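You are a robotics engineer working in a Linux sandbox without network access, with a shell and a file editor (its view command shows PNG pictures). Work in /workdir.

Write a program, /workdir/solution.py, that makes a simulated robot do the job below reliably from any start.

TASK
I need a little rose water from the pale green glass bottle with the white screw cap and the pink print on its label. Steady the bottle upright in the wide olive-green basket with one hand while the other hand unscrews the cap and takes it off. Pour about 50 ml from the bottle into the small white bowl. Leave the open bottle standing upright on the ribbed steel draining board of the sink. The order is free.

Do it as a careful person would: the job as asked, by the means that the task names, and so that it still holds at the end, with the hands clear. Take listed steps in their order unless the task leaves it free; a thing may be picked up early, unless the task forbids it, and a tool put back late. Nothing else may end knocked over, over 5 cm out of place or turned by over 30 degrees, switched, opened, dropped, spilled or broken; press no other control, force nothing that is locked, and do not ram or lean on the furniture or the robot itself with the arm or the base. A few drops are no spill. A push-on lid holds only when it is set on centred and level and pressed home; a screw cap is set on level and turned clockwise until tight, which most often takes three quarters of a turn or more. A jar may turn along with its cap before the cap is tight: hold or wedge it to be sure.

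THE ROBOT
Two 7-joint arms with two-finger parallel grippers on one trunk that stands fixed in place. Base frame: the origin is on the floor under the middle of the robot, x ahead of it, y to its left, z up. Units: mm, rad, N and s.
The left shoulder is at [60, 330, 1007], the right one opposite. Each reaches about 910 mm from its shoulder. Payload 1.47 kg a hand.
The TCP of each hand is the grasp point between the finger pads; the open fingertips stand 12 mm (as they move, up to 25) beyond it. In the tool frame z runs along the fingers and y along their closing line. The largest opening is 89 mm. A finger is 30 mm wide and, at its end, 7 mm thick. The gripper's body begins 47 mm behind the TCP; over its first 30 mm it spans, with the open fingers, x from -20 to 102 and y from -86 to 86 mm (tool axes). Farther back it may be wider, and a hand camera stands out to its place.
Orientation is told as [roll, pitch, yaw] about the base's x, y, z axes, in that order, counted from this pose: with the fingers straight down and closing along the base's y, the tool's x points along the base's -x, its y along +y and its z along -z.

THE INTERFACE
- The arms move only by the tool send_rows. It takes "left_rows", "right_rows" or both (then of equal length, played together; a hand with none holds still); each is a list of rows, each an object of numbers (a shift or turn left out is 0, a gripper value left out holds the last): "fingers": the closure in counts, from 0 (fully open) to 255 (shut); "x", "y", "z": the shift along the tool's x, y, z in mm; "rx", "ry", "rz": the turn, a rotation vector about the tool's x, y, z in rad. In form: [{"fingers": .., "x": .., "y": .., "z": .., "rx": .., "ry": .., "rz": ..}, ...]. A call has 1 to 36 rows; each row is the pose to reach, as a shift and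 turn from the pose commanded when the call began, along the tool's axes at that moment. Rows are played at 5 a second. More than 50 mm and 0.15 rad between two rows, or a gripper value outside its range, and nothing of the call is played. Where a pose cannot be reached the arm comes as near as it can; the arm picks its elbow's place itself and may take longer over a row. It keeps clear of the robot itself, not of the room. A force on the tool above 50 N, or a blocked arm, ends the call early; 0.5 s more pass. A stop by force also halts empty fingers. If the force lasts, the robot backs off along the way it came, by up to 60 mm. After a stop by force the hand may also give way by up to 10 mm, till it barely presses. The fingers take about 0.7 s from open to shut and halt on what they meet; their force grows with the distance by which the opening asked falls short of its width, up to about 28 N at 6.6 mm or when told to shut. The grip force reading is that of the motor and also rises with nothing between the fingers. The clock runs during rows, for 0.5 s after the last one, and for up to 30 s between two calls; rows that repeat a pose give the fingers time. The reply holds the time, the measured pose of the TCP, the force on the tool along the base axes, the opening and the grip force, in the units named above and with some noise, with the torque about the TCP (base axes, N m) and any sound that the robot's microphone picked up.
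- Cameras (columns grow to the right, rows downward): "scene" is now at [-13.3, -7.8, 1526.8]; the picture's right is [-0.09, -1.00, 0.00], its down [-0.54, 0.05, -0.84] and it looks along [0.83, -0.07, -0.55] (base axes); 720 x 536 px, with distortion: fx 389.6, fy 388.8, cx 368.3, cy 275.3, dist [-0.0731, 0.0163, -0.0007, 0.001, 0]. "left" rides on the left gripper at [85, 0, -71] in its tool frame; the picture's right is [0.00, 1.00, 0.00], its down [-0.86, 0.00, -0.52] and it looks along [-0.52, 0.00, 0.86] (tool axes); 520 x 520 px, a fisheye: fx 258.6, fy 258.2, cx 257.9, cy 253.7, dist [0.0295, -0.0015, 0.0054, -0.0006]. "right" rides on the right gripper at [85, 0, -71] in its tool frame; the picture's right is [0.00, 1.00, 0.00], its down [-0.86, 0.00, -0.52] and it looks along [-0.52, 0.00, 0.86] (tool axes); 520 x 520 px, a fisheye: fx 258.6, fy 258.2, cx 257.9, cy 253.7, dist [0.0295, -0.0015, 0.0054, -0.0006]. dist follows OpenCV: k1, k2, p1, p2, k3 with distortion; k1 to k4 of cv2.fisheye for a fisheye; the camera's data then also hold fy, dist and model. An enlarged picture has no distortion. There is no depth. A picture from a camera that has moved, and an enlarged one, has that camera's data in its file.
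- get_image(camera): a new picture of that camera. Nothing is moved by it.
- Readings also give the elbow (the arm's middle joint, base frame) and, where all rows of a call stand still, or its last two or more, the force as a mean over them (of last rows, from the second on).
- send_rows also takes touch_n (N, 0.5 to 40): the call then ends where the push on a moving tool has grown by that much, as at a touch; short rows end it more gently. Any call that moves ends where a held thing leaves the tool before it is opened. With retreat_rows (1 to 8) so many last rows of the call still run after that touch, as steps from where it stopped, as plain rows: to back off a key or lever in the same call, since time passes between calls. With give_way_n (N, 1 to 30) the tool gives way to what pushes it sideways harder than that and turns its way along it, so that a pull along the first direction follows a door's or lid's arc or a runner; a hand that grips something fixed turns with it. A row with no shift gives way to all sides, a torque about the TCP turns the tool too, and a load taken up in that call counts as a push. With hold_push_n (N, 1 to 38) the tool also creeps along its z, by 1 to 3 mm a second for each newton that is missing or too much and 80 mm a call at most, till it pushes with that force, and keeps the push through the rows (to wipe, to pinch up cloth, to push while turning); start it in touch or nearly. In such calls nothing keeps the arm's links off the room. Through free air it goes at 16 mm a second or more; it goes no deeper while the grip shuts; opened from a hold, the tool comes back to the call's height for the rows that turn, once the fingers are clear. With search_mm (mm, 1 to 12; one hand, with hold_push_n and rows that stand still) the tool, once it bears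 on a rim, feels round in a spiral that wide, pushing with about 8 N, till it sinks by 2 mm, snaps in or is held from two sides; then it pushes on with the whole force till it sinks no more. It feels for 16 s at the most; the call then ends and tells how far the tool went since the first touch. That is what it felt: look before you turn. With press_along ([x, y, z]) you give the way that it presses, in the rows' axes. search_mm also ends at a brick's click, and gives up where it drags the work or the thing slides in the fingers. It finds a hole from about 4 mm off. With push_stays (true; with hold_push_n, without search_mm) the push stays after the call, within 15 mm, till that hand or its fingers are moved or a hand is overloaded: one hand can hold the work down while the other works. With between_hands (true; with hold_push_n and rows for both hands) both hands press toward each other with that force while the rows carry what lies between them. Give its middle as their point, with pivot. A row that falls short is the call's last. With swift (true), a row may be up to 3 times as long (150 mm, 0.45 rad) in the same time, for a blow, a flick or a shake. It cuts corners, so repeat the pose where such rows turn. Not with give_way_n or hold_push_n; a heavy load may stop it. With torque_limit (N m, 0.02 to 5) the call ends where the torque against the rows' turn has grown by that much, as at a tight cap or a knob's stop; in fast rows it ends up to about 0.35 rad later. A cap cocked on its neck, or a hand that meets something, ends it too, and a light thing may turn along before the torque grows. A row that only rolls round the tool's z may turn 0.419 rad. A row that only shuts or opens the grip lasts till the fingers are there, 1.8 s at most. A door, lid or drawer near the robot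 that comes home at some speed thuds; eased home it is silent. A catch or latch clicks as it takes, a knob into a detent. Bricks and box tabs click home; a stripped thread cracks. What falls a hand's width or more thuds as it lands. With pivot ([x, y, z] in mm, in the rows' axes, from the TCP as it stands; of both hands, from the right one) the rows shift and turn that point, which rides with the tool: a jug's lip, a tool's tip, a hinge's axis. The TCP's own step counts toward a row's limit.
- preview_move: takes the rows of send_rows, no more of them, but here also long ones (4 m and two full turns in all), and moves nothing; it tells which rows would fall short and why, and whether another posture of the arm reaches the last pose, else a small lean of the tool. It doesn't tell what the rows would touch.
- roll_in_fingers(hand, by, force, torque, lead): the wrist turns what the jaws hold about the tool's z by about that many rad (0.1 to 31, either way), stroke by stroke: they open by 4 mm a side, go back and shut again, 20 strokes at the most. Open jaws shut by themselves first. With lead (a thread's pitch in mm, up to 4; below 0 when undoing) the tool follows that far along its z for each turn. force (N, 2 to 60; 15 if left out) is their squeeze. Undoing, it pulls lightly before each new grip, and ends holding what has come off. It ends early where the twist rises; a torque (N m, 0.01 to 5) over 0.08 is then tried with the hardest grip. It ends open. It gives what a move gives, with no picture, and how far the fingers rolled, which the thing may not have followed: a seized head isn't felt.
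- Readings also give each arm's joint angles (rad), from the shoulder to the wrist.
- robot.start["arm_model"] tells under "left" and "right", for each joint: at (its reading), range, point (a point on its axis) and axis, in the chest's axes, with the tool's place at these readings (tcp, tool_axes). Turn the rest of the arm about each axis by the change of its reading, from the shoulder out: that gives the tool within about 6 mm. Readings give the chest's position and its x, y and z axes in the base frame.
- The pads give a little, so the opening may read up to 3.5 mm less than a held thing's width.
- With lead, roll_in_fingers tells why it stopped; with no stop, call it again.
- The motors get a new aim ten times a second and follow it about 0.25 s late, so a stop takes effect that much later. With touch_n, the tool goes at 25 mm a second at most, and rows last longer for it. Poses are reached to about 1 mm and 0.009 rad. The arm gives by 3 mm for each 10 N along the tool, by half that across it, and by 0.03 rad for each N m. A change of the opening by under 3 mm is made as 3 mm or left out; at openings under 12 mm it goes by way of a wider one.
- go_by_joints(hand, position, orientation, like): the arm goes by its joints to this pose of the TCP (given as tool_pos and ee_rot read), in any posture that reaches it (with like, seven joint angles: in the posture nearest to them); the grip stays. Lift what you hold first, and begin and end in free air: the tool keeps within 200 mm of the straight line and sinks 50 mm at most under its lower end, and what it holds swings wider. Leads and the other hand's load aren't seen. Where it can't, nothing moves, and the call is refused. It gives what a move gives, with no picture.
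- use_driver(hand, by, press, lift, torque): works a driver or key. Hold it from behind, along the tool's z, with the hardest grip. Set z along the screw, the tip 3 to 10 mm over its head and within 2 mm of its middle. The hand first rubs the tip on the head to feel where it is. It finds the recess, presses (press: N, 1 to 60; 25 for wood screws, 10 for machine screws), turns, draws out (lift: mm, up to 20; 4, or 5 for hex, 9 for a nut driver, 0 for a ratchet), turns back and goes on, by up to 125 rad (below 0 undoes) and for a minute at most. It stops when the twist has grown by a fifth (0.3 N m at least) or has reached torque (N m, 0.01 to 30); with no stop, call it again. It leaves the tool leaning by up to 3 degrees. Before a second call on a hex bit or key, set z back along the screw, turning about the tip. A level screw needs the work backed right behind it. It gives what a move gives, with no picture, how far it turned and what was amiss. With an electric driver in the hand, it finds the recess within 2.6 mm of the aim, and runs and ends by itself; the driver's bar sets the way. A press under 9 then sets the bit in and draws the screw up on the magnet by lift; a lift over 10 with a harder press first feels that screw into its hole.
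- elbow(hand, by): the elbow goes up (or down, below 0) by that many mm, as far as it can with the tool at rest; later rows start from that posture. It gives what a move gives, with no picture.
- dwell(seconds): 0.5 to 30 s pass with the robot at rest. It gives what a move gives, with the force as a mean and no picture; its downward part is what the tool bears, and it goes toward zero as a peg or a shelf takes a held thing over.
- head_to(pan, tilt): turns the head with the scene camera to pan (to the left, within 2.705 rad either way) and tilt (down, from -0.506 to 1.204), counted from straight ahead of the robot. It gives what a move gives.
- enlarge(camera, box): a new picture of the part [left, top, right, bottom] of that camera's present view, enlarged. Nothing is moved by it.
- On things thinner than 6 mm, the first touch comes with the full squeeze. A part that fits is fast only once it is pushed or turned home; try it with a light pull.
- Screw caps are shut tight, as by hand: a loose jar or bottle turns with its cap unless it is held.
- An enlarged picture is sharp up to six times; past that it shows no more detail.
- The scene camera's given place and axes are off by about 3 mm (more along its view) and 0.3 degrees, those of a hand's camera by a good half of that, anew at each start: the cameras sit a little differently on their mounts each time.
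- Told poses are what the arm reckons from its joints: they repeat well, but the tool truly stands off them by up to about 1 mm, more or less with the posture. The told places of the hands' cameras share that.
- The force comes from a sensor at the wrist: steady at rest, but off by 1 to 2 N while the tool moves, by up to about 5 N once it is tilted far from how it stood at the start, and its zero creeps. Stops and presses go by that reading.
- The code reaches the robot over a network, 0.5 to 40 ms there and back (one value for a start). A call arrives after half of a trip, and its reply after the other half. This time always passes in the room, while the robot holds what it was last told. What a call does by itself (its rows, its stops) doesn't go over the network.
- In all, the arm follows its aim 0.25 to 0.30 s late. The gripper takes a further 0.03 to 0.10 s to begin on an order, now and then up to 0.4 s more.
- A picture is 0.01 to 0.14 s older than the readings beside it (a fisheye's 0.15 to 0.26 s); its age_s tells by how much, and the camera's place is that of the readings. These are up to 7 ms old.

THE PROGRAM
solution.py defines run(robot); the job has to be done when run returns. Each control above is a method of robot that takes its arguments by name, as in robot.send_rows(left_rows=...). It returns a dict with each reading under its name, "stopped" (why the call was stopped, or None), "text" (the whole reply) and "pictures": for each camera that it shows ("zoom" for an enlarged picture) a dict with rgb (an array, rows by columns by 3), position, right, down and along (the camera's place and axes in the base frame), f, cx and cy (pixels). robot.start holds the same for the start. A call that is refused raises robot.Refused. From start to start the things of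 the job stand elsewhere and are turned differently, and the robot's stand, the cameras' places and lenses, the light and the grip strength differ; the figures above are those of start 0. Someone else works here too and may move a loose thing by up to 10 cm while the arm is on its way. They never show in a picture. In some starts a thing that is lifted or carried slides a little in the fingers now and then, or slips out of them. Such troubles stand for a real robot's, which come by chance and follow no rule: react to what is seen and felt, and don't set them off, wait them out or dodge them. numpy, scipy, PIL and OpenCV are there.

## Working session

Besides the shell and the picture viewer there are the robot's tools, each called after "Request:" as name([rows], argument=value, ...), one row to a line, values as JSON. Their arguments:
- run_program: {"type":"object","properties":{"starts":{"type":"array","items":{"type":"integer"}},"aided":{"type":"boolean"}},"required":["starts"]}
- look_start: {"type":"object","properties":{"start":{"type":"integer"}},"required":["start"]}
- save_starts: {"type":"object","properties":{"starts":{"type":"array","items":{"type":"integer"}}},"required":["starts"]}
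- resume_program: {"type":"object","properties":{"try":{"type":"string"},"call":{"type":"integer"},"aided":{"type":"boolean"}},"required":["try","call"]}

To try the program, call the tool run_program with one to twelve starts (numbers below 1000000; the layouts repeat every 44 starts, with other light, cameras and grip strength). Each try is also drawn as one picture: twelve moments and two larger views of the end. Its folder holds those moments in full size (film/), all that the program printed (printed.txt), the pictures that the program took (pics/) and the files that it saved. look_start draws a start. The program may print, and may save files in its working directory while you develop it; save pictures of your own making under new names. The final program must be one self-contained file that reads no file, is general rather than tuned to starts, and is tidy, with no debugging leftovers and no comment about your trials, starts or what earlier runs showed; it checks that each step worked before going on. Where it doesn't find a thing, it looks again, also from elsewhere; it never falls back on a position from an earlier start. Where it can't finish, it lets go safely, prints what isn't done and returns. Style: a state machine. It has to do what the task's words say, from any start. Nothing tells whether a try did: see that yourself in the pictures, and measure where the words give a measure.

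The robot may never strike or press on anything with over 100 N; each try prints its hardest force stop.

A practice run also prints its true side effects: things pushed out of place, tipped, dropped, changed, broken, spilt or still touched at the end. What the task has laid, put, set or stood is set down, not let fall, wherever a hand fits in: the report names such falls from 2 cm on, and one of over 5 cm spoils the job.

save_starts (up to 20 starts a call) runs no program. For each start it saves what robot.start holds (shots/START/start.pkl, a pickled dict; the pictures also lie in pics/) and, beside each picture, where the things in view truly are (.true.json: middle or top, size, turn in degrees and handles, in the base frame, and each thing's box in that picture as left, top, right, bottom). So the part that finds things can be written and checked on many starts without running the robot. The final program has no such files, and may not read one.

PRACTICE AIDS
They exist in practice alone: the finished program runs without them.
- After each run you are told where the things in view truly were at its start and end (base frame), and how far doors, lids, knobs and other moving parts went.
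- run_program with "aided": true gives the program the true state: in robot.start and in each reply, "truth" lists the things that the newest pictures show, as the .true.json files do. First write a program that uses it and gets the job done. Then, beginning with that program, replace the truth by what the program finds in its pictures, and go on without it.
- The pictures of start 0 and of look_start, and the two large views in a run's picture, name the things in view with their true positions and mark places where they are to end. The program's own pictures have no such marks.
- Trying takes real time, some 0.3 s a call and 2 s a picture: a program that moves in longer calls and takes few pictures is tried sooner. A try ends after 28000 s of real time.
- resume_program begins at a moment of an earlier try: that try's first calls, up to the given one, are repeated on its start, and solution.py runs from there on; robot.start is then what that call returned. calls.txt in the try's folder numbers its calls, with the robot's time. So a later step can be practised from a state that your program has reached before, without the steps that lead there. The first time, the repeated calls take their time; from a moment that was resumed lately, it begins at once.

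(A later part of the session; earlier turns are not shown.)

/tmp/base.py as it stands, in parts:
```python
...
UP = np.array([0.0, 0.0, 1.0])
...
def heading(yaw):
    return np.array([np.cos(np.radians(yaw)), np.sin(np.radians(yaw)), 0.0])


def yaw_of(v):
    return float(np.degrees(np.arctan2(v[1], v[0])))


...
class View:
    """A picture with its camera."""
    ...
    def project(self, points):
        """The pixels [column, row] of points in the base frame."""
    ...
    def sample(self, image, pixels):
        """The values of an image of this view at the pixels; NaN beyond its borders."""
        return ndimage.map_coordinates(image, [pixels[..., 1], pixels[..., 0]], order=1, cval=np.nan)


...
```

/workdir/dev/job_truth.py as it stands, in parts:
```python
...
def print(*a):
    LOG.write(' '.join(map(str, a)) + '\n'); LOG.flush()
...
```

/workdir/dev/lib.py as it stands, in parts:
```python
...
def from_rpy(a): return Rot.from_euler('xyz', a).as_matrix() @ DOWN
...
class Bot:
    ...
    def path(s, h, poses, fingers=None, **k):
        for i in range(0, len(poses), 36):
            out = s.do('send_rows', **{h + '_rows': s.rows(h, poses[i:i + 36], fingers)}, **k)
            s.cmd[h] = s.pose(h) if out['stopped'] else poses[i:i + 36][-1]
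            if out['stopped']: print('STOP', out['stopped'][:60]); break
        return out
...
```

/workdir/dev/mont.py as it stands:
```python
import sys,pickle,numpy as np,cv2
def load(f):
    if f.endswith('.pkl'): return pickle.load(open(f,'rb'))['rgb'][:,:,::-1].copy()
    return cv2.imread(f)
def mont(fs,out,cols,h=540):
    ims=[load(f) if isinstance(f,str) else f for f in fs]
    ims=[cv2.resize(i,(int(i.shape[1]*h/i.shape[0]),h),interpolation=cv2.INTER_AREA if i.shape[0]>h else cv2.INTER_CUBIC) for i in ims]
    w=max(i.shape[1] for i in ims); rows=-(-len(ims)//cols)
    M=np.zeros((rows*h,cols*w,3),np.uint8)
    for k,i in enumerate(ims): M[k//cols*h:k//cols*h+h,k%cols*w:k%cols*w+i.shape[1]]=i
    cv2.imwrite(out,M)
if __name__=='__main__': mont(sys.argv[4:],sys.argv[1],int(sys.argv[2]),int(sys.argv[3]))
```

Request:
run_program(starts=[2,3,5,6,7,8,9,10,11,12,13,28], aided=true)

```text
start 2: the program ran to its end; ended at 164 s after 134 calls; force stops 0; side effects: none; picture: runs/019_start2/film.png
truly, at the start (base frame, mm): bottle of rose water middle [760.0, -60.0, 1018.0], turned -90.0 degrees; white bowl middle [798.0, 231.0, 920.0], turned 129.0 degrees; draining board top [740.0, -200.0, 890.0], turned -90.0 degrees
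truly, at the end (base frame, mm): bottle of rose water middle [730.0, -308.0, 1014.0], turned -108.0 degrees; white bowl middle [798.0, 231.0, 920.0], turned 129.0 degrees; draining board top [740.0, -200.0, 890.0], turned -90.0 degrees; lid middle [809.0, -392.0, 898.0], turned 143.0 degrees; herb basket middle [760.0, -60.0, 929.0], turned -90.0 degrees; washer start key middle [600.0, -240.0, 755.0], slid to -0.0 (shut 0.0, open 3.0); programme dial middle [596.0, -10.0, 765.0], turned to 0.0 degrees (shut 0.0, open 120.0); washer power key middle [600.0, -140.0, 755.0], slid to -0.0 (shut 0.0, open 3.0); tumbler middle [1001.0, -307.0, 963.0], turned -26.0 degrees; detergent drawer middle [667.0, 194.0, 763.0], slid to 0.0 (shut 0.0, open 160.0); tumbler middle [1000.0, -228.0, 963.0], turned -132.0 degrees
truly, parts that move: detergent drawer slides from 0 (shut) to 160 (open) mm: 0 at the start, 0 to 0 on the way, 0 at the end; minute timer turns from 0 (shut) to 300 (open) degrees: 0 at the start, 0 to 0 on the way, 0 at the end; back right burner knob turns from 0 (shut) to 160 (open) degrees: 0 at the start, 0 to 0 on the way, 0 at the end; washer start key slides from 0 (shut) to 3 (open) mm: -0 at the start, -0 to -0 on the way, -0 at the end; washer power key slides from 0 (shut) to 3 (open) mm: -0 at the start, -0 to -0 on the way, -0 at the end; programme dial turns from 0 (shut) to 120 (open) degrees: 0 at the start, 0 to 0 on the way, 0 at the end

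start 3: the program ran to its end; ended at 160 s after 122 calls; force stops 0; side effects: none; picture: runs/019_start3/film.png
truly, at the start (base frame, mm): bottle of rose water middle [710.0, -60.0, 1018.0], turned -90.0 degrees; white bowl middle [852.0, 247.0, 920.0], turned -99.0 degrees; draining board top [690.0, -200.0, 890.0], turned -90.0 degrees; lid middle [710.0, -60.0, 1137.0], turned -90.0 degrees
truly, at the end (base frame, mm): bottle of rose water middle [681.0, -310.0, 1014.0], turned -111.0 degrees; white bowl middle [852.0, 247.0, 920.0], turned -99.0 degrees; draining board top [690.0, -200.0, 890.0], turned -90.0 degrees; lid middle [758.0, -394.0, 898.0], turned 141.0 degrees; herb basket middle [710.0, -60.0, 929.0], turned -90.0 degrees; washer start key middle [550.0, -240.0, 755.0], slid to -0.0 (shut 0.0, open 3.0); programme dial middle [546.0, -10.0, 765.0], turned to 0.0 degrees (shut 0.0, open 120.0); washer power key middle [550.0, -140.0, 755.0], slid to -0.0 (shut 0.0, open 3.0); tumbler middle [951.0, -307.0, 963.0], turned -26.0 degrees; detergent drawer middle [617.0, 194.0, 763.0], slid to 0.0 (shut 0.0, open 160.0); tumbler middle [950.0, -228.0, 963.0], turned -132.0 degrees
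truly, parts that move: detergent drawer slides from 0 (shut) to 160 (open) mm: 0 at the start, 0 to 0 on the way, 0 at the end; minute timer turns from 0 (shut) to 300 (open) degrees: 0 at the start, 0 to 0 on the way, 0 at the end; back right burner knob turns from 0 (shut) to 160 (open) degrees: 0 at the start, 0 to 0 on the way, 0 at the end; washer start key slides from 0 (shut) to 3 (open) mm: -0 at the start, -0 to -0 on the way, -0 at the end; washer power key slides from 0 (shut) to 3 (open) mm: -0 at the start, -0 to -0 on the way, -0 at the end; programme dial turns from 0 (shut) to 120 (open) degrees: 0 at the start, 0 to 0 on the way, 0 at the end

start 5: the program ran to its end; ended at 159 s after 122 calls; force stops 0; side effects: none; picture: runs/019_start5/film.png
truly, at the start (base frame, mm): bottle of rose water middle [710.0, -60.0, 1018.0], turned -90.0 degrees; white bowl middle [645.0, 272.0, 920.0], turned 91.0 degrees; draining board top [690.0, -200.0, 890.0], turned -90.0 degrees; lid middle [710.0, -60.0, 1137.0], turned -90.0 degrees
truly, at the end (base frame, mm): bottle of rose water middle [680.0, -309.0, 1014.0], turned -108.0 degrees; white bowl middle [645.0, 272.0, 920.0], turned 91.0 degrees; draining board top [690.0, -200.0, 890.0], turned -90.0 degrees; lid middle [761.0, -392.0, 898.0], turned 143.0 degrees; herb basket middle [710.0, -60.0, 929.0], turned -90.0 degrees; washer start key middle [550.0, -240.0, 755.0], slid to -0.0 (shut 0.0, open 3.0); programme dial middle [546.0, -10.0, 765.0], turned to 0.0 degrees (shut 0.0, open 120.0); washer power key middle [550.0, -140.0, 755.0], slid to -0.0 (shut 0.0, open 3.0); tumbler middle [951.0, -307.0, 963.0], turned -26.0 degrees; detergent drawer middle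 [617.0, 194.0, 763.0], slid to 0.0 (shut 0.0, open 160.0); tumbler middle [950.0, -228.0, 963.0], turned -132.0 degrees
truly, parts that move: detergent drawer slides from 0 (shut) to 160 (open) mm: 0 at the start, 0 to 0 on the way, 0 at the end; minute timer turns from 0 (shut) to 300 (open) degrees: 0 at the start, 0 to 0 on the way, 0 at the end; back right burner knob turns from 0 (shut) to 160 (open) degrees: 0 at the start, 0 to 0 on the way, 0 at the end; washer start key slides from 0 (shut) to 3 (open) mm: -0 at the start, -0 to -0 on the way, -0 at the end; washer power key slides from 0 (shut) to 3 (open) mm: -0 at the start, -0 to -0 on the way, -0 at the end; programme dial turns from 0 (shut) to 120 (open) degrees: 0 at the start, 0 to 0 on the way, 0 at the end

start 6: the program ran to its end; ended at 164 s after 132 calls; force stops 0; side effects: none; picture: runs/019_start6/film.png
truly, at the start (base frame, mm): bottle of rose water middle [710.0, -10.0, 1018.0], turned -90.0 degrees; white bowl middle [879.0, 236.0, 920.0], turned -15.0 degrees; draining board top [690.0, -150.0, 890.0], turned -90.0 degrees; lid middle [710.0, -10.0, 1137.0], turned -90.0 degrees
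truly, at the end (base frame, mm): bottle of rose water middle [681.0, -257.0, 1014.0], turned -113.0 degrees; white bowl middle [879.0, 236.0, 920.0], turned -15.0 degrees; draining board top [690.0, -150.0, 890.0], turned -90.0 degrees; lid middle [758.0, -341.0, 898.0], turned 139.0 degrees; herb basket middle [710.0, -10.0, 929.0], turned -90.0 degrees; programme dial middle [546.0, 40.0, 765.0], turned to 0.0 degrees (shut 0.0, open 120.0); washer power key middle [550.0, -90.0, 755.0], slid to -0.0 (shut 0.0, open 3.0); tumbler middle [951.0, -257.0, 963.0], turned -26.0 degrees; detergent drawer middle [617.0, 244.0, 763.0], slid to 0.0 (shut 0.0, open 160.0); tumbler middle [950.0, -178.0, 963.0], turned -132.0 degrees
truly, parts that move: detergent drawer slides from 0 (shut) to 160 (open) mm: 0 at the start, 0 to 0 on the way, 0 at the end; minute timer turns from 0 (shut) to 300 (open) degrees: 0 at the start, 0 to 0 on the way, 0 at the end; washer start key slides from 0 (shut) to 3 (open) mm: -0 at the start, -0 to -0 on the way, -0 at the end; programme dial turns from 0 (shut) to 120 (open) degrees: 0 at the start, 0 to 0 on the way, 0 at the end; washer power key slides from 0 (shut) to 3 (open) mm: -0 at the start, -0 to -0 on the way, -0 at the end

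start 7: the program ran to its end; ended at 162 s after 124 calls; force stops 0; side effects: none; picture: runs/019_start7/film.png
truly, at the start (base frame, mm): bottle of rose water middle [760.0, -60.0, 1018.0], turned -90.0 degrees; white bowl middle [876.0, 196.0, 920.0], turned 140.0 degrees; draining board top [740.0, -200.0, 890.0], turned -90.0 degrees; lid middle [760.0, -60.0, 1137.0], turned -90.0 degrees
truly, at the end (base frame, mm): bottle of rose water middle [730.0, -310.0, 1014.0], turned -109.0 degrees; white bowl middle [876.0, 196.0, 920.0], turned 140.0 degrees; draining board top [740.0, -200.0, 890.0], turned -90.0 degrees; lid middle [812.0, -393.0, 898.0], turned 143.0 degrees; herb basket middle [760.0, -60.0, 929.0], turned -90.0 degrees; washer start key middle [600.0, -240.0, 755.0], slid to -0.0 (shut 0.0, open 3.0); programme dial middle [596.0, -10.0, 765.0], turned to 0.0 degrees (shut 0.0, open 120.0); washer power key middle [600.0, -140.0, 755.0], slid to -0.0 (shut 0.0, open 3.0); tumbler middle [1001.0, -307.0, 963.0], turned -26.0 degrees; detergent drawer middle [667.0, 194.0, 763.0], slid to 0.0 (shut 0.0, open 160.0); tumbler middle [1000.0, -228.0, 963.0], turned -132.0 degrees
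truly, parts that move: detergent drawer slides from 0 (shut) to 160 (open) mm: 0 at the start, 0 to 0 on the way, 0 at the end; minute timer turns from 0 (shut) to 300 (open) degrees: 0 at the start, 0 to 0 on the way, 0 at the end; back right burner knob turns from 0 (shut) to 160 (open) degrees: 0 at the start, 0 to 0 on the way, 0 at the end; washer power key slides from 0 (shut) to 3 (open) mm: -0 at the start, -0 to -0 on the way, -0 at the end; washer start key slides from 0 (shut) to 3 (open) mm: -0 at the start, -0 to -0 on the way, -0 at the end; programme dial turns from 0 (shut) to 120 (open) degrees: 0 at the start, 0 to 0 on the way, 0 at the end

start 8: the program ran to its end; ended at 161 s after 126 calls; force stops 0; side effects: none; picture: runs/019_start8/film.png
truly, at the start (base frame, mm): bottle of rose water middle [760.0, -60.0, 1018.0], turned -90.0 degrees; white bowl middle [917.0, 244.0, 920.0], turned -174.0 degrees; draining board top [740.0, -200.0, 890.0], turned -90.0 degrees
truly, at the end (base frame, mm): bottle of rose water middle [731.0, -307.0, 1014.0], turned -98.0 degrees; white bowl middle [917.0, 244.0, 920.0], turned -174.0 degrees; draining board top [740.0, -200.0, 890.0], turned -90.0 degrees; lid middle [808.0, -391.0, 898.0], turned 142.0 degrees; herb basket middle [760.0, -60.0, 929.0], turned -90.0 degrees; washer start key middle [600.0, -240.0, 755.0], slid to -0.0 (shut 0.0, open 3.0); programme dial middle [596.0, -10.0, 765.0], turned to 0.0 degrees (shut 0.0, open 120.0); washer power key middle [600.0, -140.0, 755.0], slid to -0.0 (shut 0.0, open 3.0); tumbler middle [1001.0, -307.0, 963.0], turned -26.0 degrees; tumbler middle [1000.0, -228.0, 963.0], turned -132.0 degrees; detergent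 drawer middle [667.0, 194.0, 763.0], slid to 0.0 (shut 0.0, open 160.0)
truly, parts that move: detergent drawer slides from 0 (shut) to 160 (open) mm: 0 at the start, 0 to 0 on the way, 0 at the end; minute timer turns from 0 (shut) to 300 (open) degrees: 0 at the start, 0 to 0 on the way, 0 at the end; back right burner knob turns from 0 (shut) to 160 (open) degrees: 0 at the start, 0 to 0 on the way, 0 at the end; washer start key slides from 0 (shut) to 3 (open) mm: -0 at the start, -0 to -0 on the way, -0 at the end; washer power key slides from 0 (shut) to 3 (open) mm: -0 at the start, -0 to -0 on the way, -0 at the end; programme dial turns from 0 (shut) to 120 (open) degrees: 0 at the start, 0 to 0 on the way, 0 at the end

start 9: the program ran to its end; ended at 169 s after 140 calls; force stops 0; side effects: none; picture: runs/019_start9/film.png
truly, at the start (base frame, mm): bottle of rose water middle [810.0, -110.0, 1018.0], turned -90.0 degrees; white bowl middle [699.0, 150.0, 920.0], turned 16.0 degrees; draining board top [790.0, -250.0, 890.0], turned -90.0 degrees
truly, at the end (base frame, mm): bottle of rose water middle [780.0, -361.0, 1014.0], turned -100.0 degrees; white bowl middle [699.0, 150.0, 920.0], turned 16.0 degrees; draining board top [790.0, -250.0, 890.0], turned -90.0 degrees; lid middle [858.0, -441.0, 898.0], turned 147.0 degrees; herb basket middle [810.0, -110.0, 929.0], turned -90.0 degrees; programme dial middle [646.0, -60.0, 765.0], turned to 0.0 degrees (shut 0.0, open 120.0); washer power key middle [650.0, -190.0, 755.0], slid to -0.0 (shut 0.0, open 3.0); detergent drawer middle [717.0, 144.0, 763.0], slid to 0.0 (shut 0.0, open 160.0); tumbler middle [1051.0, -357.0, 963.0], turned -26.0 degrees; tumbler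 middle [1050.0, -278.0, 963.0], turned -132.0 degrees
truly, parts that move: back right burner knob turns from 0 (shut) to 160 (open) degrees: 0 at the start, 0 to 0 on the way, 0 at the end; washer start key slides from 0 (shut) to 3 (open) mm: -0 at the start, -0 to -0 on the way, -0 at the end; washer power key slides from 0 (shut) to 3 (open) mm: -0 at the start, -0 to -0 on the way, -0 at the end; programme dial turns from 0 (shut) to 120 (open) degrees: 0 at the start, 0 to 0 on the way, 0 at the end; detergent drawer slides from 0 (shut) to 160 (open) mm: 0 at the start, 0 to 0 on the way, 0 at the end; minute timer turns from 0 (shut) to 300 (open) degrees: 0 at the start, 0 to 0 on the way, 0 at the end

start 10: the program ran to its end; ended at 158 s after 131 calls; force stops 0; side effects: herb basket was pushed out of place; bottle rose water is still touched; picture: runs/019_start10/film.png
truly, at the start (base frame, mm): bottle of rose water middle [810.0, -60.0, 1018.0], turned -90.0 degrees; white bowl middle [832.0, 250.0, 920.0], turned 106.0 degrees; draining board top [790.0, -200.0, 890.0], turned -90.0 degrees
truly, at the end (base frame, mm): bottle of rose water middle [782.0, -311.0, 1018.0], turned -102.0 degrees; white bowl middle [832.0, 250.0, 920.0], turned 106.0 degrees; draining board top [790.0, -200.0, 890.0], turned -90.0 degrees; herb basket middle [787.0, -247.0, 929.0], turned -94.0 degrees; lid middle [857.0, -390.0, 898.0], turned 141.0 degrees; tumbler middle [1051.0, -307.0, 963.0], turned -26.0 degrees; tumbler middle [1050.0, -228.0, 963.0], turned -132.0 degrees; washer start key middle [650.0, -240.0, 755.0], slid to -0.0 (shut 0.0, open 3.0); tumbler middle [1050.0, -152.0, 963.0], turned -26.0 degrees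; dish rack middle [1080.0, -190.0, 1039.0], turned -90.0 degrees; tumbler middle [1049.0, -74.0, 963.0], turned -40.0 degrees; cutlery cup middle [1130.0, -405.0, 945.0], turned -90.0 degrees; programme dial middle [646.0, -10.0, 765.0], turned to 0.0 degrees (shut 0.0, open 120.0); detergent drawer middle [717.0, 194.0, 763.0], slid to 0.0 (shut 0.0, open 160.0)
truly, parts that move: detergent drawer slides from 0 (shut) to 160 (open) mm: 0 at the start, 0 to 0 on the way, 0 at the end; minute timer turns from 0 (shut) to 300 (open) degrees: 0 at the start, 0 to 0 on the way, 0 at the end; back right burner knob turns from 0 (shut) to 160 (open) degrees: 0 at the start, 0 to 0 on the way, 0 at the end; washer start key slides from 0 (shut) to 3 (open) mm: -0 at the start, -0 to -0 on the way, -0 at the end; programme dial turns from 0 (shut) to 120 (open) degrees: 0 at the start, 0 to 0 on the way, 0 at the end; washer power key slides from 0 (shut) to 3 (open) mm: -0 at the start, -0 to -0 on the way, -0 at the end
FAILED Failed('the right hand did not get to [ 777. -311. 1034.]')

start 11: the program ran to its end; ended at 154 s after 118 calls; force stops 0; side effects: none; picture: runs/019_start11/film.png
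truly, at the start (base frame, mm): bottle of rose water middle [760.0, -110.0, 1018.0], turned -90.0 degrees; white bowl middle [861.0, 166.0, 920.0], turned -80.0 degrees; draining board top [740.0, -250.0, 890.0], turned -90.0 degrees
truly, at the end (base frame, mm): bottle of rose water middle [730.0, -360.0, 1014.0], turned -101.0 degrees; white bowl middle [861.0, 166.0, 920.0], turned -80.0 degrees; draining board top [740.0, -250.0, 890.0], turned -90.0 degrees; lid middle [809.0, -441.0, 898.0], turned 144.0 degrees; herb basket middle [760.0, -110.0, 929.0], turned -90.0 degrees; programme dial middle [596.0, -60.0, 765.0], turned to 0.0 degrees (shut 0.0, open 120.0); tumbler middle [1001.0, -357.0, 963.0], turned -26.0 degrees; tumbler middle [1000.0, -278.0, 963.0], turned -132.0 degrees; detergent drawer middle [667.0, 144.0, 763.0], slid to 0.0 (shut 0.0, open 160.0)
truly, parts that move: back right burner knob turns from 0 (shut) to 160 (open) degrees: 0 at the start, 0 to 0 on the way, 0 at the end; front right burner knob turns from 0 (shut) to 160 (open) degrees: 0 at the start, 0 to 0 on the way, 0 at the end; minute timer turns from 0 (shut) to 300 (open) degrees: 0 at the start, 0 to 0 on the way, 0 at the end; washer start key slides from 0 (shut) to 3 (open) mm: -0 at the start, -0 to -0 on the way, -0 at the end; washer power key slides from 0 (shut) to 3 (open) mm: -0 at the start, -0 to -0 on the way, -0 at the end; programme dial turns from 0 (shut) to 120 (open) degrees: 0 at the start, 0 to 0 on the way, 0 at the end; detergent drawer slides from 0 (shut) to 160 (open) mm: 0 at the start, 0 to 0 on the way, 0 at the end

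start 12: the program ran to its end; ended at 163 s after 132 calls; force stops 0; side effects: none; picture: runs/019_start12/film.png
truly, at the start (base frame, mm): bottle of rose water middle [760.0, -60.0, 1018.0], turned -90.0 degrees; white bowl middle [848.0, 186.0, 920.0], turned 83.0 degrees; draining board top [740.0, -200.0, 890.0], turned -90.0 degrees; lid middle [760.0, -60.0, 1137.0], turned -90.0 degrees
truly, at the end (base frame, mm): bottle of rose water middle [732.0, -308.0, 1014.0], turned -108.0 degrees; white bowl middle [848.0, 186.0, 920.0], turned 83.0 degrees; draining board top [740.0, -200.0, 890.0], turned -90.0 degrees; lid middle [810.0, -392.0, 898.0], turned 143.0 degrees; herb basket middle [760.0, -60.0, 929.0], turned -90.0 degrees; washer start key middle [600.0, -240.0, 755.0], slid to -0.0 (shut 0.0, open 3.0); programme dial middle [596.0, -10.0, 765.0], turned to 0.0 degrees (shut 0.0, open 120.0); washer power key middle [600.0, -140.0, 755.0], slid to -0.0 (shut 0.0, open 3.0); tumbler middle [1001.0, -307.0, 963.0], turned -26.0 degrees; detergent drawer middle [667.0, 194.0, 763.0], slid to 0.0 (shut 0.0, open 160.0); tumbler middle [1000.0, -228.0, 963.0], turned -132.0 degrees
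truly, parts that move: detergent drawer slides from 0 (shut) to 160 (open) mm: 0 at the start, 0 to 0 on the way, 0 at the end; minute timer turns from 0 (shut) to 300 (open) degrees: 0 at the start, 0 to 0 on the way, 0 at the end; back right burner knob turns from 0 (shut) to 160 (open) degrees: 0 at the start, 0 to 0 on the way, 0 at the end; washer start key slides from 0 (shut) to 3 (open) mm: -0 at the start, -0 to -0 on the way, -0 at the end; washer power key slides from 0 (shut) to 3 (open) mm: -0 at the start, -0 to -0 on the way, -0 at the end; programme dial turns from 0 (shut) to 120 (open) degrees: 0 at the start, 0 to 0 on the way, 0 at the end

start 13: the program ran to its end; ended at 149 s after 113 calls; force stops 2, the hardest at 60 N; side effects: herb basket was pushed out of place; bottle rose water is still touched; picture: runs/019_start13/film.png
truly, at the start (base frame, mm): bottle of rose water middle [760.0, -10.0, 1018.0], turned -90.0 degrees; white bowl middle [728.0, 315.0, 920.0], turned 3.0 degrees; draining board top [740.0, -150.0, 890.0], turned -90.0 degrees
truly, at the end (base frame, mm): bottle of rose water middle [742.0, -249.0, 1019.0], turned -105.0 degrees; white bowl middle [728.0, 315.0, 920.0], turned 3.0 degrees; draining board top [740.0, -150.0, 890.0], turned -90.0 degrees; herb basket middle [773.0, -149.0, 929.0], turned -103.0 degrees; lid middle [809.0, -341.0, 898.0], turned 141.0 degrees; tumbler middle [1001.0, -257.0, 963.0], turned -26.0 degrees; tumbler middle [1000.0, -178.0, 963.0], turned -132.0 degrees; tumbler middle [999.0, -102.0, 963.0], turned -26.0 degrees; dish rack middle [1030.0, -140.0, 1039.0], turned -90.0 degrees; washer start key middle [600.0, -190.0, 755.0], slid to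 -0.0 (shut 0.0, open 3.0); tumbler middle [999.0, -24.0, 963.0], turned -40.0 degrees; cutlery cup middle [1080.0, -355.0, 945.0], turned -90.0 degrees; washer power key middle [600.0, -90.0, 755.0], slid to -0.0 (shut 0.0, open 3.0); programme dial middle [596.0, 40.0, 765.0], turned to 0.0 degrees (shut 0.0, open 120.0); detergent drawer middle [667.0, 244.0, 763.0], slid to 0.0 (shut 0.0, open 160.0)
truly, parts that move: detergent drawer slides from 0 (shut) to 160 (open) mm: 0 at the start, 0 to 0 on the way, 0 at the end; minute timer turns from 0 (shut) to 300 (open) degrees: 0 at the start, 0 to 0 on the way, 0 at the end; washer start key slides from 0 (shut) to 3 (open) mm: -0 at the start, -0 to -0 on the way, -0 at the end; programme dial turns from 0 (shut) to 120 (open) degrees: 0 at the start, 0 to 0 on the way, 0 at the end; washer power key slides from 0 (shut) to 3 (open) mm: -0 at the start, -0 to -0 on the way, -0 at the end; back right burner knob turns from 0 (shut) to 160 (open) degrees: 0 at the start, 0 to 0 on the way, 0 at the end
FAILED Failed('the right hand did not get to [ 727. -261. 1033.]')

start 28: the program ran to its end; ended at 164 s after 130 calls; force stops 0; side effects: none; picture: runs/019_start28/film.png
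truly, at the start (base frame, mm): bottle of rose water middle [760.0, -60.0, 1018.0], turned -90.0 degrees; white bowl middle [929.0, 257.0, 920.0], turned 177.0 degrees; draining board top [740.0, -200.0, 890.0], turned -90.0 degrees; lid middle [760.0, -60.0, 1137.0], turned -90.0 degrees
truly, at the end (base frame, mm): bottle of rose water middle [730.0, -309.0, 1014.0], turned -106.0 degrees; white bowl middle [929.0, 257.0, 920.0], turned 177.0 degrees; draining board top [740.0, -200.0, 890.0], turned -90.0 degrees; lid middle [808.0, -391.0, 898.0], turned 142.0 degrees; herb basket middle [760.0, -60.0, 929.0], turned -90.0 degrees; washer start key middle [600.0, -240.0, 755.0], slid to -0.0 (shut 0.0, open 3.0); programme dial middle [596.0, -10.0, 765.0], turned to 0.0 degrees (shut 0.0, open 120.0); washer power key middle [600.0, -140.0, 755.0], slid to -0.0 (shut 0.0, open 3.0); tumbler middle [1001.0, -307.0, 963.0], turned -26.0 degrees; detergent drawer middle [667.0, 194.0, 763.0], slid to 0.0 (shut 0.0, open 160.0); tumbler middle [1000.0, -228.0, 963.0], turned -132.0 degrees
truly, parts that move: detergent drawer slides from 0 (shut) to 160 (open) mm: 0 at the start, 0 to 0 on the way, 0 at the end; minute timer turns from 0 (shut) to 300 (open) degrees: 0 at the start, 0 to 0 on the way, 0 at the end; back right burner knob turns from 0 (shut) to 160 (open) degrees: 0 at the start, 0 to 0 on the way, 0 at the end; washer start key slides from 0 (shut) to 3 (open) mm: -0 at the start, -0 to -0 on the way, -0 at the end; washer power key slides from 0 (shut) to 3 (open) mm: -0 at the start, -0 to -0 on the way, -0 at the end; programme dial turns from 0 (shut) to 120 (open) degrees: 0 at the start, 0 to 0 on the way, 0 at the end
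```

```bash
cd /workdir; cat > dev/hist.py <<'E'
import sys,pickle,numpy as np
sys.path.insert(0,'/workdir/dev')
from lib import from_rpy
H=pickle.load(open(sys.argv[1]+'/H.pkl','rb')); a,b=int(sys.argv[2]),int(sys.argv[3]); h=sys.argv[4]
for i,e in list(enumerate(H))[a:b]:
    r=e['r']
    if h+'_tool_pos' not in r: continue
    bt=e['truth'].get('bottle of rose water'); p=np.array(r[h+'_tool_pos']); R=from_rpy(r[h+'_ee_rot'])
    extra={k:v for k,v in r.items() if not k.startswith(('left_','right_','chest','head','time_s','left j','right j')) and v}
    print(i,e['t'],e['control'],e['tag'],p.round(),'F',r[h+'_contact_force'],'T',r[h+'_wrist_torque'],'w',r[h+'_grip_width'],r[h+'_grasp_force'],bt and (bt[:2],(R.T@(bt[0]-p)).round()),e['truth'].get('herb basket',[0])[0],str(extra)[:150])
E
python3 dev/hist.py runs/019_start10 -14 999 right; echo; python3 dev/hist.py runs/019_start13 -12 999 right; for s in 2 3 5 6 7 8 9 10 11 12 13 28; do echo "== $s"; grep "^weight\|^  tilt\|^before\|^after\|inhand 84\|inhand over\|text" runs/019_start$s/log.txt | sed 's/np.float64//g; s/bowl.*//' | cut -c1-150 | tr '\n' '|'; echo; done
```

```text
118 142.0 send_rows f1 [ 676. -128. 1104.] F [0.0, -0.1, 0.2] T [0.0, 0.02, 0.02] w 88.8 0.2 (([807.0, -58.0, 1018.0], 0), array([-47.,  -0., 165.])) [810.0, -60.0, 929.0] {}
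120 143.6 send_rows g150 [ 740.  -95. 1046.] F [-0.2, -0.1, 0.2] T [-0.01, 0.01, 0.01] w 88.8 0.1 (([807.0, -58.0, 1018.0], 0), array([-9., -1., 81.])) [810.0, -60.0, 929.0] {}
122 147.6 send_rows g75 [ 804.  -60. 1008.] F [0.0, -0.1, 0.2] T [-0.01, 0.02, 0.03] w 88.8 0.0 (([807.0, -58.0, 1018.0], 0), array([10., -1.,  1.])) [810.0, -60.0, 929.0] {}
124 148.7 dwell g0 [ 804.  -60. 1008.] F [-0.1, 0.0, 0.3] T [-0.01, 0.03, 0.02] w 88.8 0.1 (([807.0, -58.0, 1018.0], 0), array([10., -1.,  1.])) [810.0, -60.0, 929.0] {}
125 150.4 send_rows g0 [ 804.  -60. 1008.] F [1.6, 0.6, 0.4] T [-0.03, -0.06, 0.0] w 66.8 28.0 (([807.0, -58.0, 1018.0], 0), array([10., -0.,  1.])) [810.0, -60.0, 929.0] {}
127 152.6 send_rows ggrip [ 805.  -60. 1108.] F [-0.1, -0.1, -8.3] T [-0.02, 0.05, 0.02] w 66.8 28.2 (([808.0, -58.0, 1076.0], 0), array([-30.,  -0.,  11.])) [810.0, -60.0, 929.0] {}
128 153.6 dwell ggrip [ 805.  -60. 1107.] F [0.0, 0.2, -8.5] T [-0.01, 0.03, -0.01] w 66.8 28.4 (([808.0, -58.0, 1075.0], 0), array([-30.,   0.,  12.])) [810.0, -60.0, 929.0] {}
129 157.4 send_rows ggrip [ 779. -311. 1049.] F [-1.6, 1.7, 12.6] T [-0.04, 0.11, 0.04] w 66.8 28.2 (([782.0, -311.0, 1018.0], 0), array([-30.,   0.,  11.])) [787.0, -247.0, 929.0] {}
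130 158.2 send_rows ggrip [ 778. -311. 1049.] F [2.4, 2.1, 29.9] T [0.15, -0.09, -0.12] w 66.8 27.1 (([782.0, -311.0, 1018.0], 0), array([-30.,   0.,  10.])) [787.0, -247.0, 929.0] {}

101 132.4 send_rows g150 [ 693.  -48. 1044.] F [-0.7, -1.6, -1.4] T [0.17, -0.22, 0.15] w 88.7 0.1 (([758.0, -7.0, 1018.0], 0), array([-7.,  0., 81.])) [760.0, -10.0, 929.0] {}
103 136.3 send_rows g75 [ 754.   -9. 1006.] F [-0.7, -1.3, -1.3] T [0.13, -0.2, 0.12] w 88.7 0.1 (([758.0, -7.0, 1018.0], 0), array([12.,  0.,  1.])) [760.0, -10.0, 929.0] {}
105 137.3 dwell g0 [ 754.   -9. 1006.] F [-0.7, -1.5, -1.2] T [0.14, -0.19, 0.15] w 88.7 0.0 (([758.0, -7.0, 1018.0], 0), array([12.,  0.,  1.])) [760.0, -10.0, 929.0] {}
106 139.0 send_rows g0 [ 755.   -9. 1007.] F [-0.4, -1.6, -0.9] T [0.07, -0.01, 0.16] w 67.3 27.9 (([758.0, -8.0, 1018.0], 0), array([12.,  0.,  0.])) [760.0, -10.0, 929.0] {}
108 141.1 send_rows ggrip [ 754.   -9. 1106.] F [-0.8, -1.4, -1.6] T [0.08, -0.28, 0.18] w 40.5 28.1 (([757.0, -7.0, 1018.0], 0), array([-85.,  -0.,  24.])) [760.0, -10.0, 929.0] {'stopped': 'stopped in row 8 (right hand): the held thing left the tool; the commanded pose is now the measured one', 'stopped in row 8 (right hand)'
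109 143.1 send_rows ggrip [ 756.   -8. 1106.] F [-0.9, -1.5, -2.1] T [0.16, -0.23, 0.18] w 40.5 27.3 (([758.0, -6.0, 1018.0], 1), array([-85.,  -1.,  24.])) [760.0, -10.0, 929.0] {}
110 144.1 dwell ggrip [ 756.   -8. 1106.] F [-0.8, -1.3, -2.6] T [0.17, -0.23, 0.17] w 40.5 27.4 (([758.0, -6.0, 1018.0], 1), array([-85.,  -1.,  24.])) [760.0, -10.0, 929.0] {}
111 147.7 send_rows ggrip [ 728. -266. 1104.] F [-2.2, 1.2, 2.1] T [0.58, -0.01, 0.24] w 40.8 27.6 (([741.0, -245.0, 1019.0], 18), array([-81., -12.,  33.])) [773.0, -148.0, 929.0] {'stopped': 'stopped in row 16 (right hand): the force on the tool passed its limit at 55 N (the readings are from after the stop); the commanded pose
112 149.0 send_rows ggrip [ 731. -269. 1097.] F [0.1, 0.4, -2.3] T [0.55, -0.37, 0.24] w 44.5 27.8 (([742.0, -249.0, 1019.0], 20), array([-76., -11.,  27.])) [773.0, -149.0, 929.0] {'stopped': 'stopped in row 5 (right hand): the force on the tool passed its limit at 60 N (the readings are from after the stop); the commanded pose 
== 2
weight [-0.33 -0.05 -9.22]|  inhand 84 [11.6  0.4  0.3] tilt 84 w 66.8 27.6 |before [(-8.8), (-8.79)]|  tilt 92.0 [-8.69, -8.6, -8.54, -8.47, -8.43, -8.43, -8.41, -8.38, -8.36, -8.35, -8.36] 41|after [(-8.46), (-8.47)]|  inhand over basket [12.1 -0.   0.5] tilt 0 w 66.8 28.2 |weight [-0.07  0.04 -8.65]|weight [ 0.28 -0.22 -9.17]|  inhand over board [11.2 -0.   1.6] tilt 0 w 67.2 27.9 |
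== 3
weight [-0.09  0.06 -9.69]|  inhand 84 [11.2  0.9  0.5] tilt 84 w 66.5 27.6 |before [(-8.88), (-8.87)]|  tilt 92.0 [-8.55, -8.4, -8.29, -8.21, -8.14] 55|after [(-7.93), (-7.93)]|  inhand over basket [11.3  1.  -0.3] tilt 0 w 66.5 27.4 |weight [-0.19  0.21 -8.64]|weight [-0.02  0.08 -9.18]|  inhand over board [11.9  0.6  0.9] tilt 0 w 67.3 27.8 |
== 5
weight [-0.11  0.04 -9.77]|  inhand 84 [12.   0.3 -0.1] tilt 84 w 66.4 28.0 |before [(-9.57), (-9.59)]|  tilt 92.0 [-9.39, -9.24, -9.14, -9.04, -8.99] 54|after [(-8.97), (-8.98)]|  inhand over basket [11.9 -0.4 -0.2] tilt 0 w 66.4 27.3 |weight [-0.14 -0.08 -9.18]|weight [-0.04  0.13 -8.95]|  inhand over board [11.7 -0.5  0.7] tilt 0 w 67.2 28.2 |
== 6
weight [ 0.16 -0.09 -9.23]|  inhand 84 [12.2 -0.4 -0.1] tilt 85 w 66.7 27.2 |before [(-9.42), (-9.46)]|  tilt 92.0 [-9.2, -9.09, -9.02, -8.99, -8.93, -8.9, -8.84, -8.85, -8.83, -8.8] 50|after [(-9.08), (-9.07)]|  inhand over basket [11.6 -0.1 -0.7] tilt 0 w 66.7 27.8 |weight [ 0.31  0.03 -8.62]|weight [ 0.28 -0.19 -8.9 ]|  inhand over board [10.9 -0.4  0.1] tilt 0 w 67.1 28.2 |
== 7
weight [ 0.12  0.24 -9.5 ]|  inhand 84 [10.6  0.5  1. ] tilt 85 w 66.9 28.3 |before [(-8.19), (-8.2)]|  tilt 92.0 [-8.18, -8.05, -7.94, -7.85, -7.79, -7.75] 56|after [(-7.69), (-7.67)]|  inhand over basket [11.1  1.1  0.1] tilt 0 w 66.9 28.3 |weight [ 0.1   0.28 -8.53]|weight [ 0.47  0.3  -8.6 ]|  inhand over board [12.5 -0.8  0.6] tilt 0 w 67.2 28.3 |
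== 8
weight [ 0.08  0.29 -9.23]|  inhand 84 [7.  0.8 0.1] tilt 84 w 65.2 23.8 |before [(-9.15), (-9.15)]|  tilt 92.0 [-9.31, -9.18, -9.1, -9.03, -9.0, -8.95, -8.91] 51|after [(-9.26), (-9.32)]|  inhand over basket [ 3.8  0.7 -0.1] tilt 5 w 65.2 23.9 |weight [ 0.49  0.49 -8.27]|weight [ 0.01 -0.02 -8.73]|  inhand over board [10.3  0.5  1.9] tilt 0 w 66.1 27.1 |
== 9
weight [-0.13 -0.08 -9.46]|  inhand 84 [11.8 -0.2 -0.4] tilt 84 w 66.3 27.0 |before [(-10.7), (-10.72)]|  tilt 92.0 [-10.64, -10.57, -10.53, -10.53, -10.48, -10.46, -10.43, -10.41, -10.4, -10.44] 26|  tilt 93.5 [-10.15, -10.08, -10.0] 49|after [(-9.85), (-9.83)]|  inhand over basket [ 9.7 -1.4  0. ] tilt 2 w 65.5 25.5 |weight [-0.13 -0.15 -8.74]|weight [ 0.11  0.11 -8.69]|  inhand over board [11.8  0.1  0.4] tilt 0 w 66.3 28.3 |
== 10
weight [ 0.25  0.05 -9.34]|  inhand 84 [12.1 -0.4  0.3] tilt 84 w 66.8 28.1 |before [(-8.98), (-9.03)]|  tilt 92.0 [-8.82, -8.77, -8.72, -8.63, -8.62, -8.59, -8.55, -8.53, -8.5, -8.48, -8.49] 39|  tilt 93.5 [-8.6, -8.56] 43|after [(-8.28), (-8.3)]|  inhand over basket [ 9.1 -0.6  0.9] tilt 0 w 66.0 25.6 |weight [-0.19 -0.14 -8.72]|weight [ 0.02  0.06 -8.6 ]|
== 11
weight [-0.01 -0.03 -9.78]|  inhand 84 [10.5 -0.6 -0.2] tilt 85 w 65.1 25.9 |before [(-11.48), (-11.48)]|  tilt 92.0 [-11.39, -11.19, -10.99] 61|after [(-10.59), (-10.65)]|  inhand over basket [ 5.4 -0.4 -2. ] tilt 7 w 65.1 25.1 |weight [ 0.13 -0.12 -8.43]|weight [-0.04  0.25 -9.13]|  inhand over board [11.  -0.6 -0.4] tilt 0 w 66.2 27.6 |
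== 12
weight [-0.02 -0.02 -9.6 ]|  inhand 84 [10.3  1.3  0.2] tilt 84 w 66.7 27.7 |before [(-9.91), (-9.91)]|  tilt 92.0 [-9.56, -9.44, -9.37, -9.31, -9.26, -9.23, -9.2, -9.18, -9.17, -9.14] 52|after [(-9.17), (-9.06)]|  inhand over basket [10.9 -0.3 -0.3] tilt 0 w 66.7 27.4 |weight [-0.26 -0.21 -9.21]|weight [ 0.18  0.   -8.75]|  inhand over board [11.5 -0.3 -0.1] tilt 0 w 67.2 27.6 |
== 13
weight [ 0.35 -0.11 -9.64]|  inhand 84 [12.1 -0.3  0.1] tilt 84 w 67.3 27.8 |before [(-12.39), (-12.38)]|  tilt 92.0 [-12.35, -12.16, -12.01, -11.91] 62|after [(-11.63), (-11.61)]|  inhand over basket [ 7.7 -0.1  0.8] tilt 0 w 66.6 26.3 |weight [ 0.22  0.05 -8.83]|weight [-0.11  0.11 -1.01]|   text ['stops so far: 1, the hardest at 55 N']|   text ['stops so far: 2, the hardest at 60 N']|
== 28
weight [ 0.11 -0.05 -9.93]|  inhand 84 [12.  -0.7  0.1] tilt 84 w 66.8 27.7 |before [(-9.12), (-9.12)]|  tilt 92.0 [-8.97, -8.85, -8.74, -8.7, -8.66, -8.61, -8.59, -8.6, -8.57] 52|after [(-8.27), (-8.27)]|  inhand over basket [ 9.3 -0.2  0.2] tilt 0 w 65.9 25.8 |weight [ 0.17  0.08 -9.06]|weight [ 0.41 -0.21 -8.75]|  inhand over board [10.   1.   0.9] tilt 0 w 67.2 28.0 |
```

```bash
cd /workdir/runs; python3 ../dev/mont.py /tmp/a.png 5 390 019_start11/{a0_right,b150_left,b75_left,b0_left,bgrip_left,d2_left,e84_left,f0_left,f0_right,d2_right,c0_right,c1_right,c2_right,c3_right,h0_right}.pkl
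```

```text
(no output)
```

View /tmp/a.png

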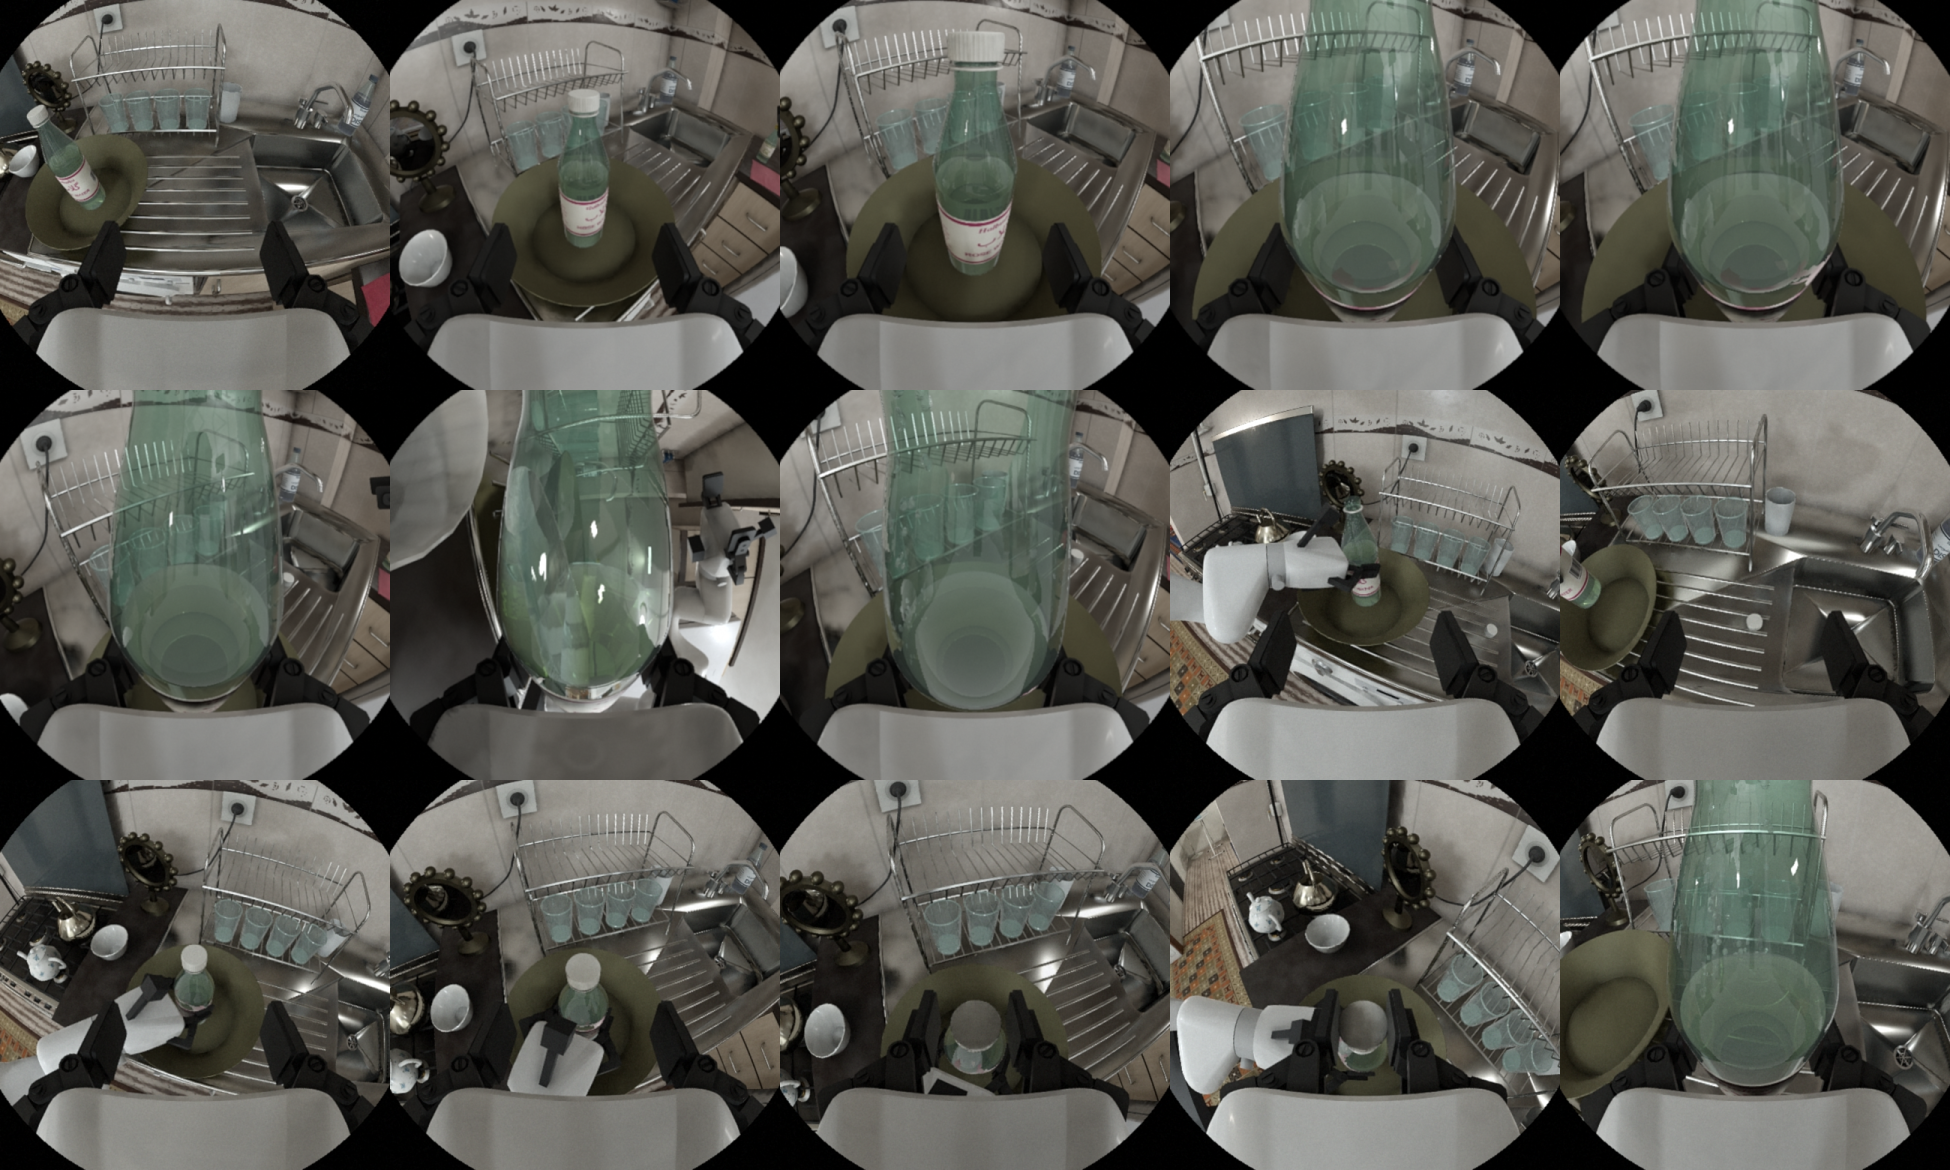

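```bash
cd /workdir; cat > dev/u1.py <<'E'
import sys,pickle,glob; sys.path.insert(0,'/tmp'); sys.path.insert(0,'dev')
from base import *
from mont import mont
def ld(f): return pickle.load(open(f,'rb'))
ims=[];prof=[]
for s in (2,3,6,7,9,12):
  for t in ('b75_left','g75_right'):
    d=ld('runs/019_start%d/%s.pkl'%(s,t)); v=View(d); c=np.array(d['allt']['bottle of rose water']['centre'])-124*UP
    az=yaw_of(v.position-c)+np.arange(-75,76,1.5); hs=np.arange(262,-5,-0.5)
    r=np.interp(hs,[0,140,160,185,211,226,227,262],[34,34,31,22,13,13,16,16])
    P=c+hs[:,None,None]*UP+r[:,None,None]*np.array([heading(a) for a in az])[None]
    px=v.project(P); im=np.nan_to_num(np.dstack([v.sample(v.rgb[...,k],px) for k in range(3)]))
    ims.append(cv2.resize(im[...,::-1].astype(np.uint8),None,fx=1.5,fy=1.5)); prof.append(np.median(im[:,30:70],1))
cv2.imwrite('/tmp/a.png',np.hstack(ims))
prof=np.array(prof); m=prof.mean(0); 
for h,c in zip(hs,m):
    if (30<h<52 or 102<h<124 or 222<h<256) and h%1==0: print(h,c.round().astype(int),end='; ')
E
python3 dev/u1.py
```

```text
255.0 [161 157 151]; 254.0 [161 156 151]; 253.0 [164 160 155]; 252.0 [164 160 155]; 251.0 [170 168 162]; 250.0 [169 169 163]; 249.0 [154 157 150]; 248.0 [146 151 143]; 247.0 [140 147 138]; 246.0 [139 146 137]; 245.0 [139 147 139]; 244.0 [139 147 139]; 243.0 [137 145 137]; 242.0 [135 142 135]; 241.0 [134 141 133]; 240.0 [133 140 133]; 239.0 [132 139 132]; 238.0 [133 140 133]; 237.0 [126 133 126]; 236.0 [109 118 110]; 235.0 [ 99 109 101]; 234.0 [114 122 115]; 233.0 [131 137 131]; 232.0 [137 143 137]; 231.0 [121 129 121]; 230.0 [114 124 115]; 229.0 [108 119 109]; 228.0 [ 97 110 100]; 227.0 [ 88 102  91]; 226.0 [ 87 102  91]; 225.0 [ 87 102  91]; 224.0 [ 86 101  90]; 223.0 [ 86 100  90]; 123.0 [140 111 119]; 122.0 [139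 110 118]; 121.0 [141 112 120]; 120.0 [144 116 124]; 119.0 [153 132 136]; 118.0 [159 146 146]; 117.0 [163 151 151]; 116.0 [163 155 152]; 115.0 [162 157 153]; 114.0 [164 158 154]; 113.0 [164 158 154]; 112.0 [165 159 156]; 111.0 [167 162 158]; 110.0 [169 164 160]; 109.0 [170 166 162]; 108.0 [172 169 164]; 107.0 [173 170 165]; 106.0 [172 170 165]; 105.0 [173 170 166]; 104.0 [172 170 165]; 103.0 [172 170 165]; 51.0 [128 116 114]; 50.0 [122 109 107]; 49.0 [119 106 104]; 48.0 [117 105 102]; 47.0 [114 103  99]; 46.0 [111 103  98]; 45.0 [107 101  95]; 44.0 [101  97  89]; 43.0 [96 94 85]; 42.0 [92 92 82]; 41.0 [89 91 80]; 40.0 [87 92 79]; 39.0 [87 92 79]; 38.0 [84 91 77]; 37.0 [82 90 75]; 36.0 [80 89 73]; 35.0 [78 88 72]; 34.0 [77 87 71]; 33.0 [77 87 71]; 32.0 [77 87 71]; 31.0 [77 87 71]; 
```

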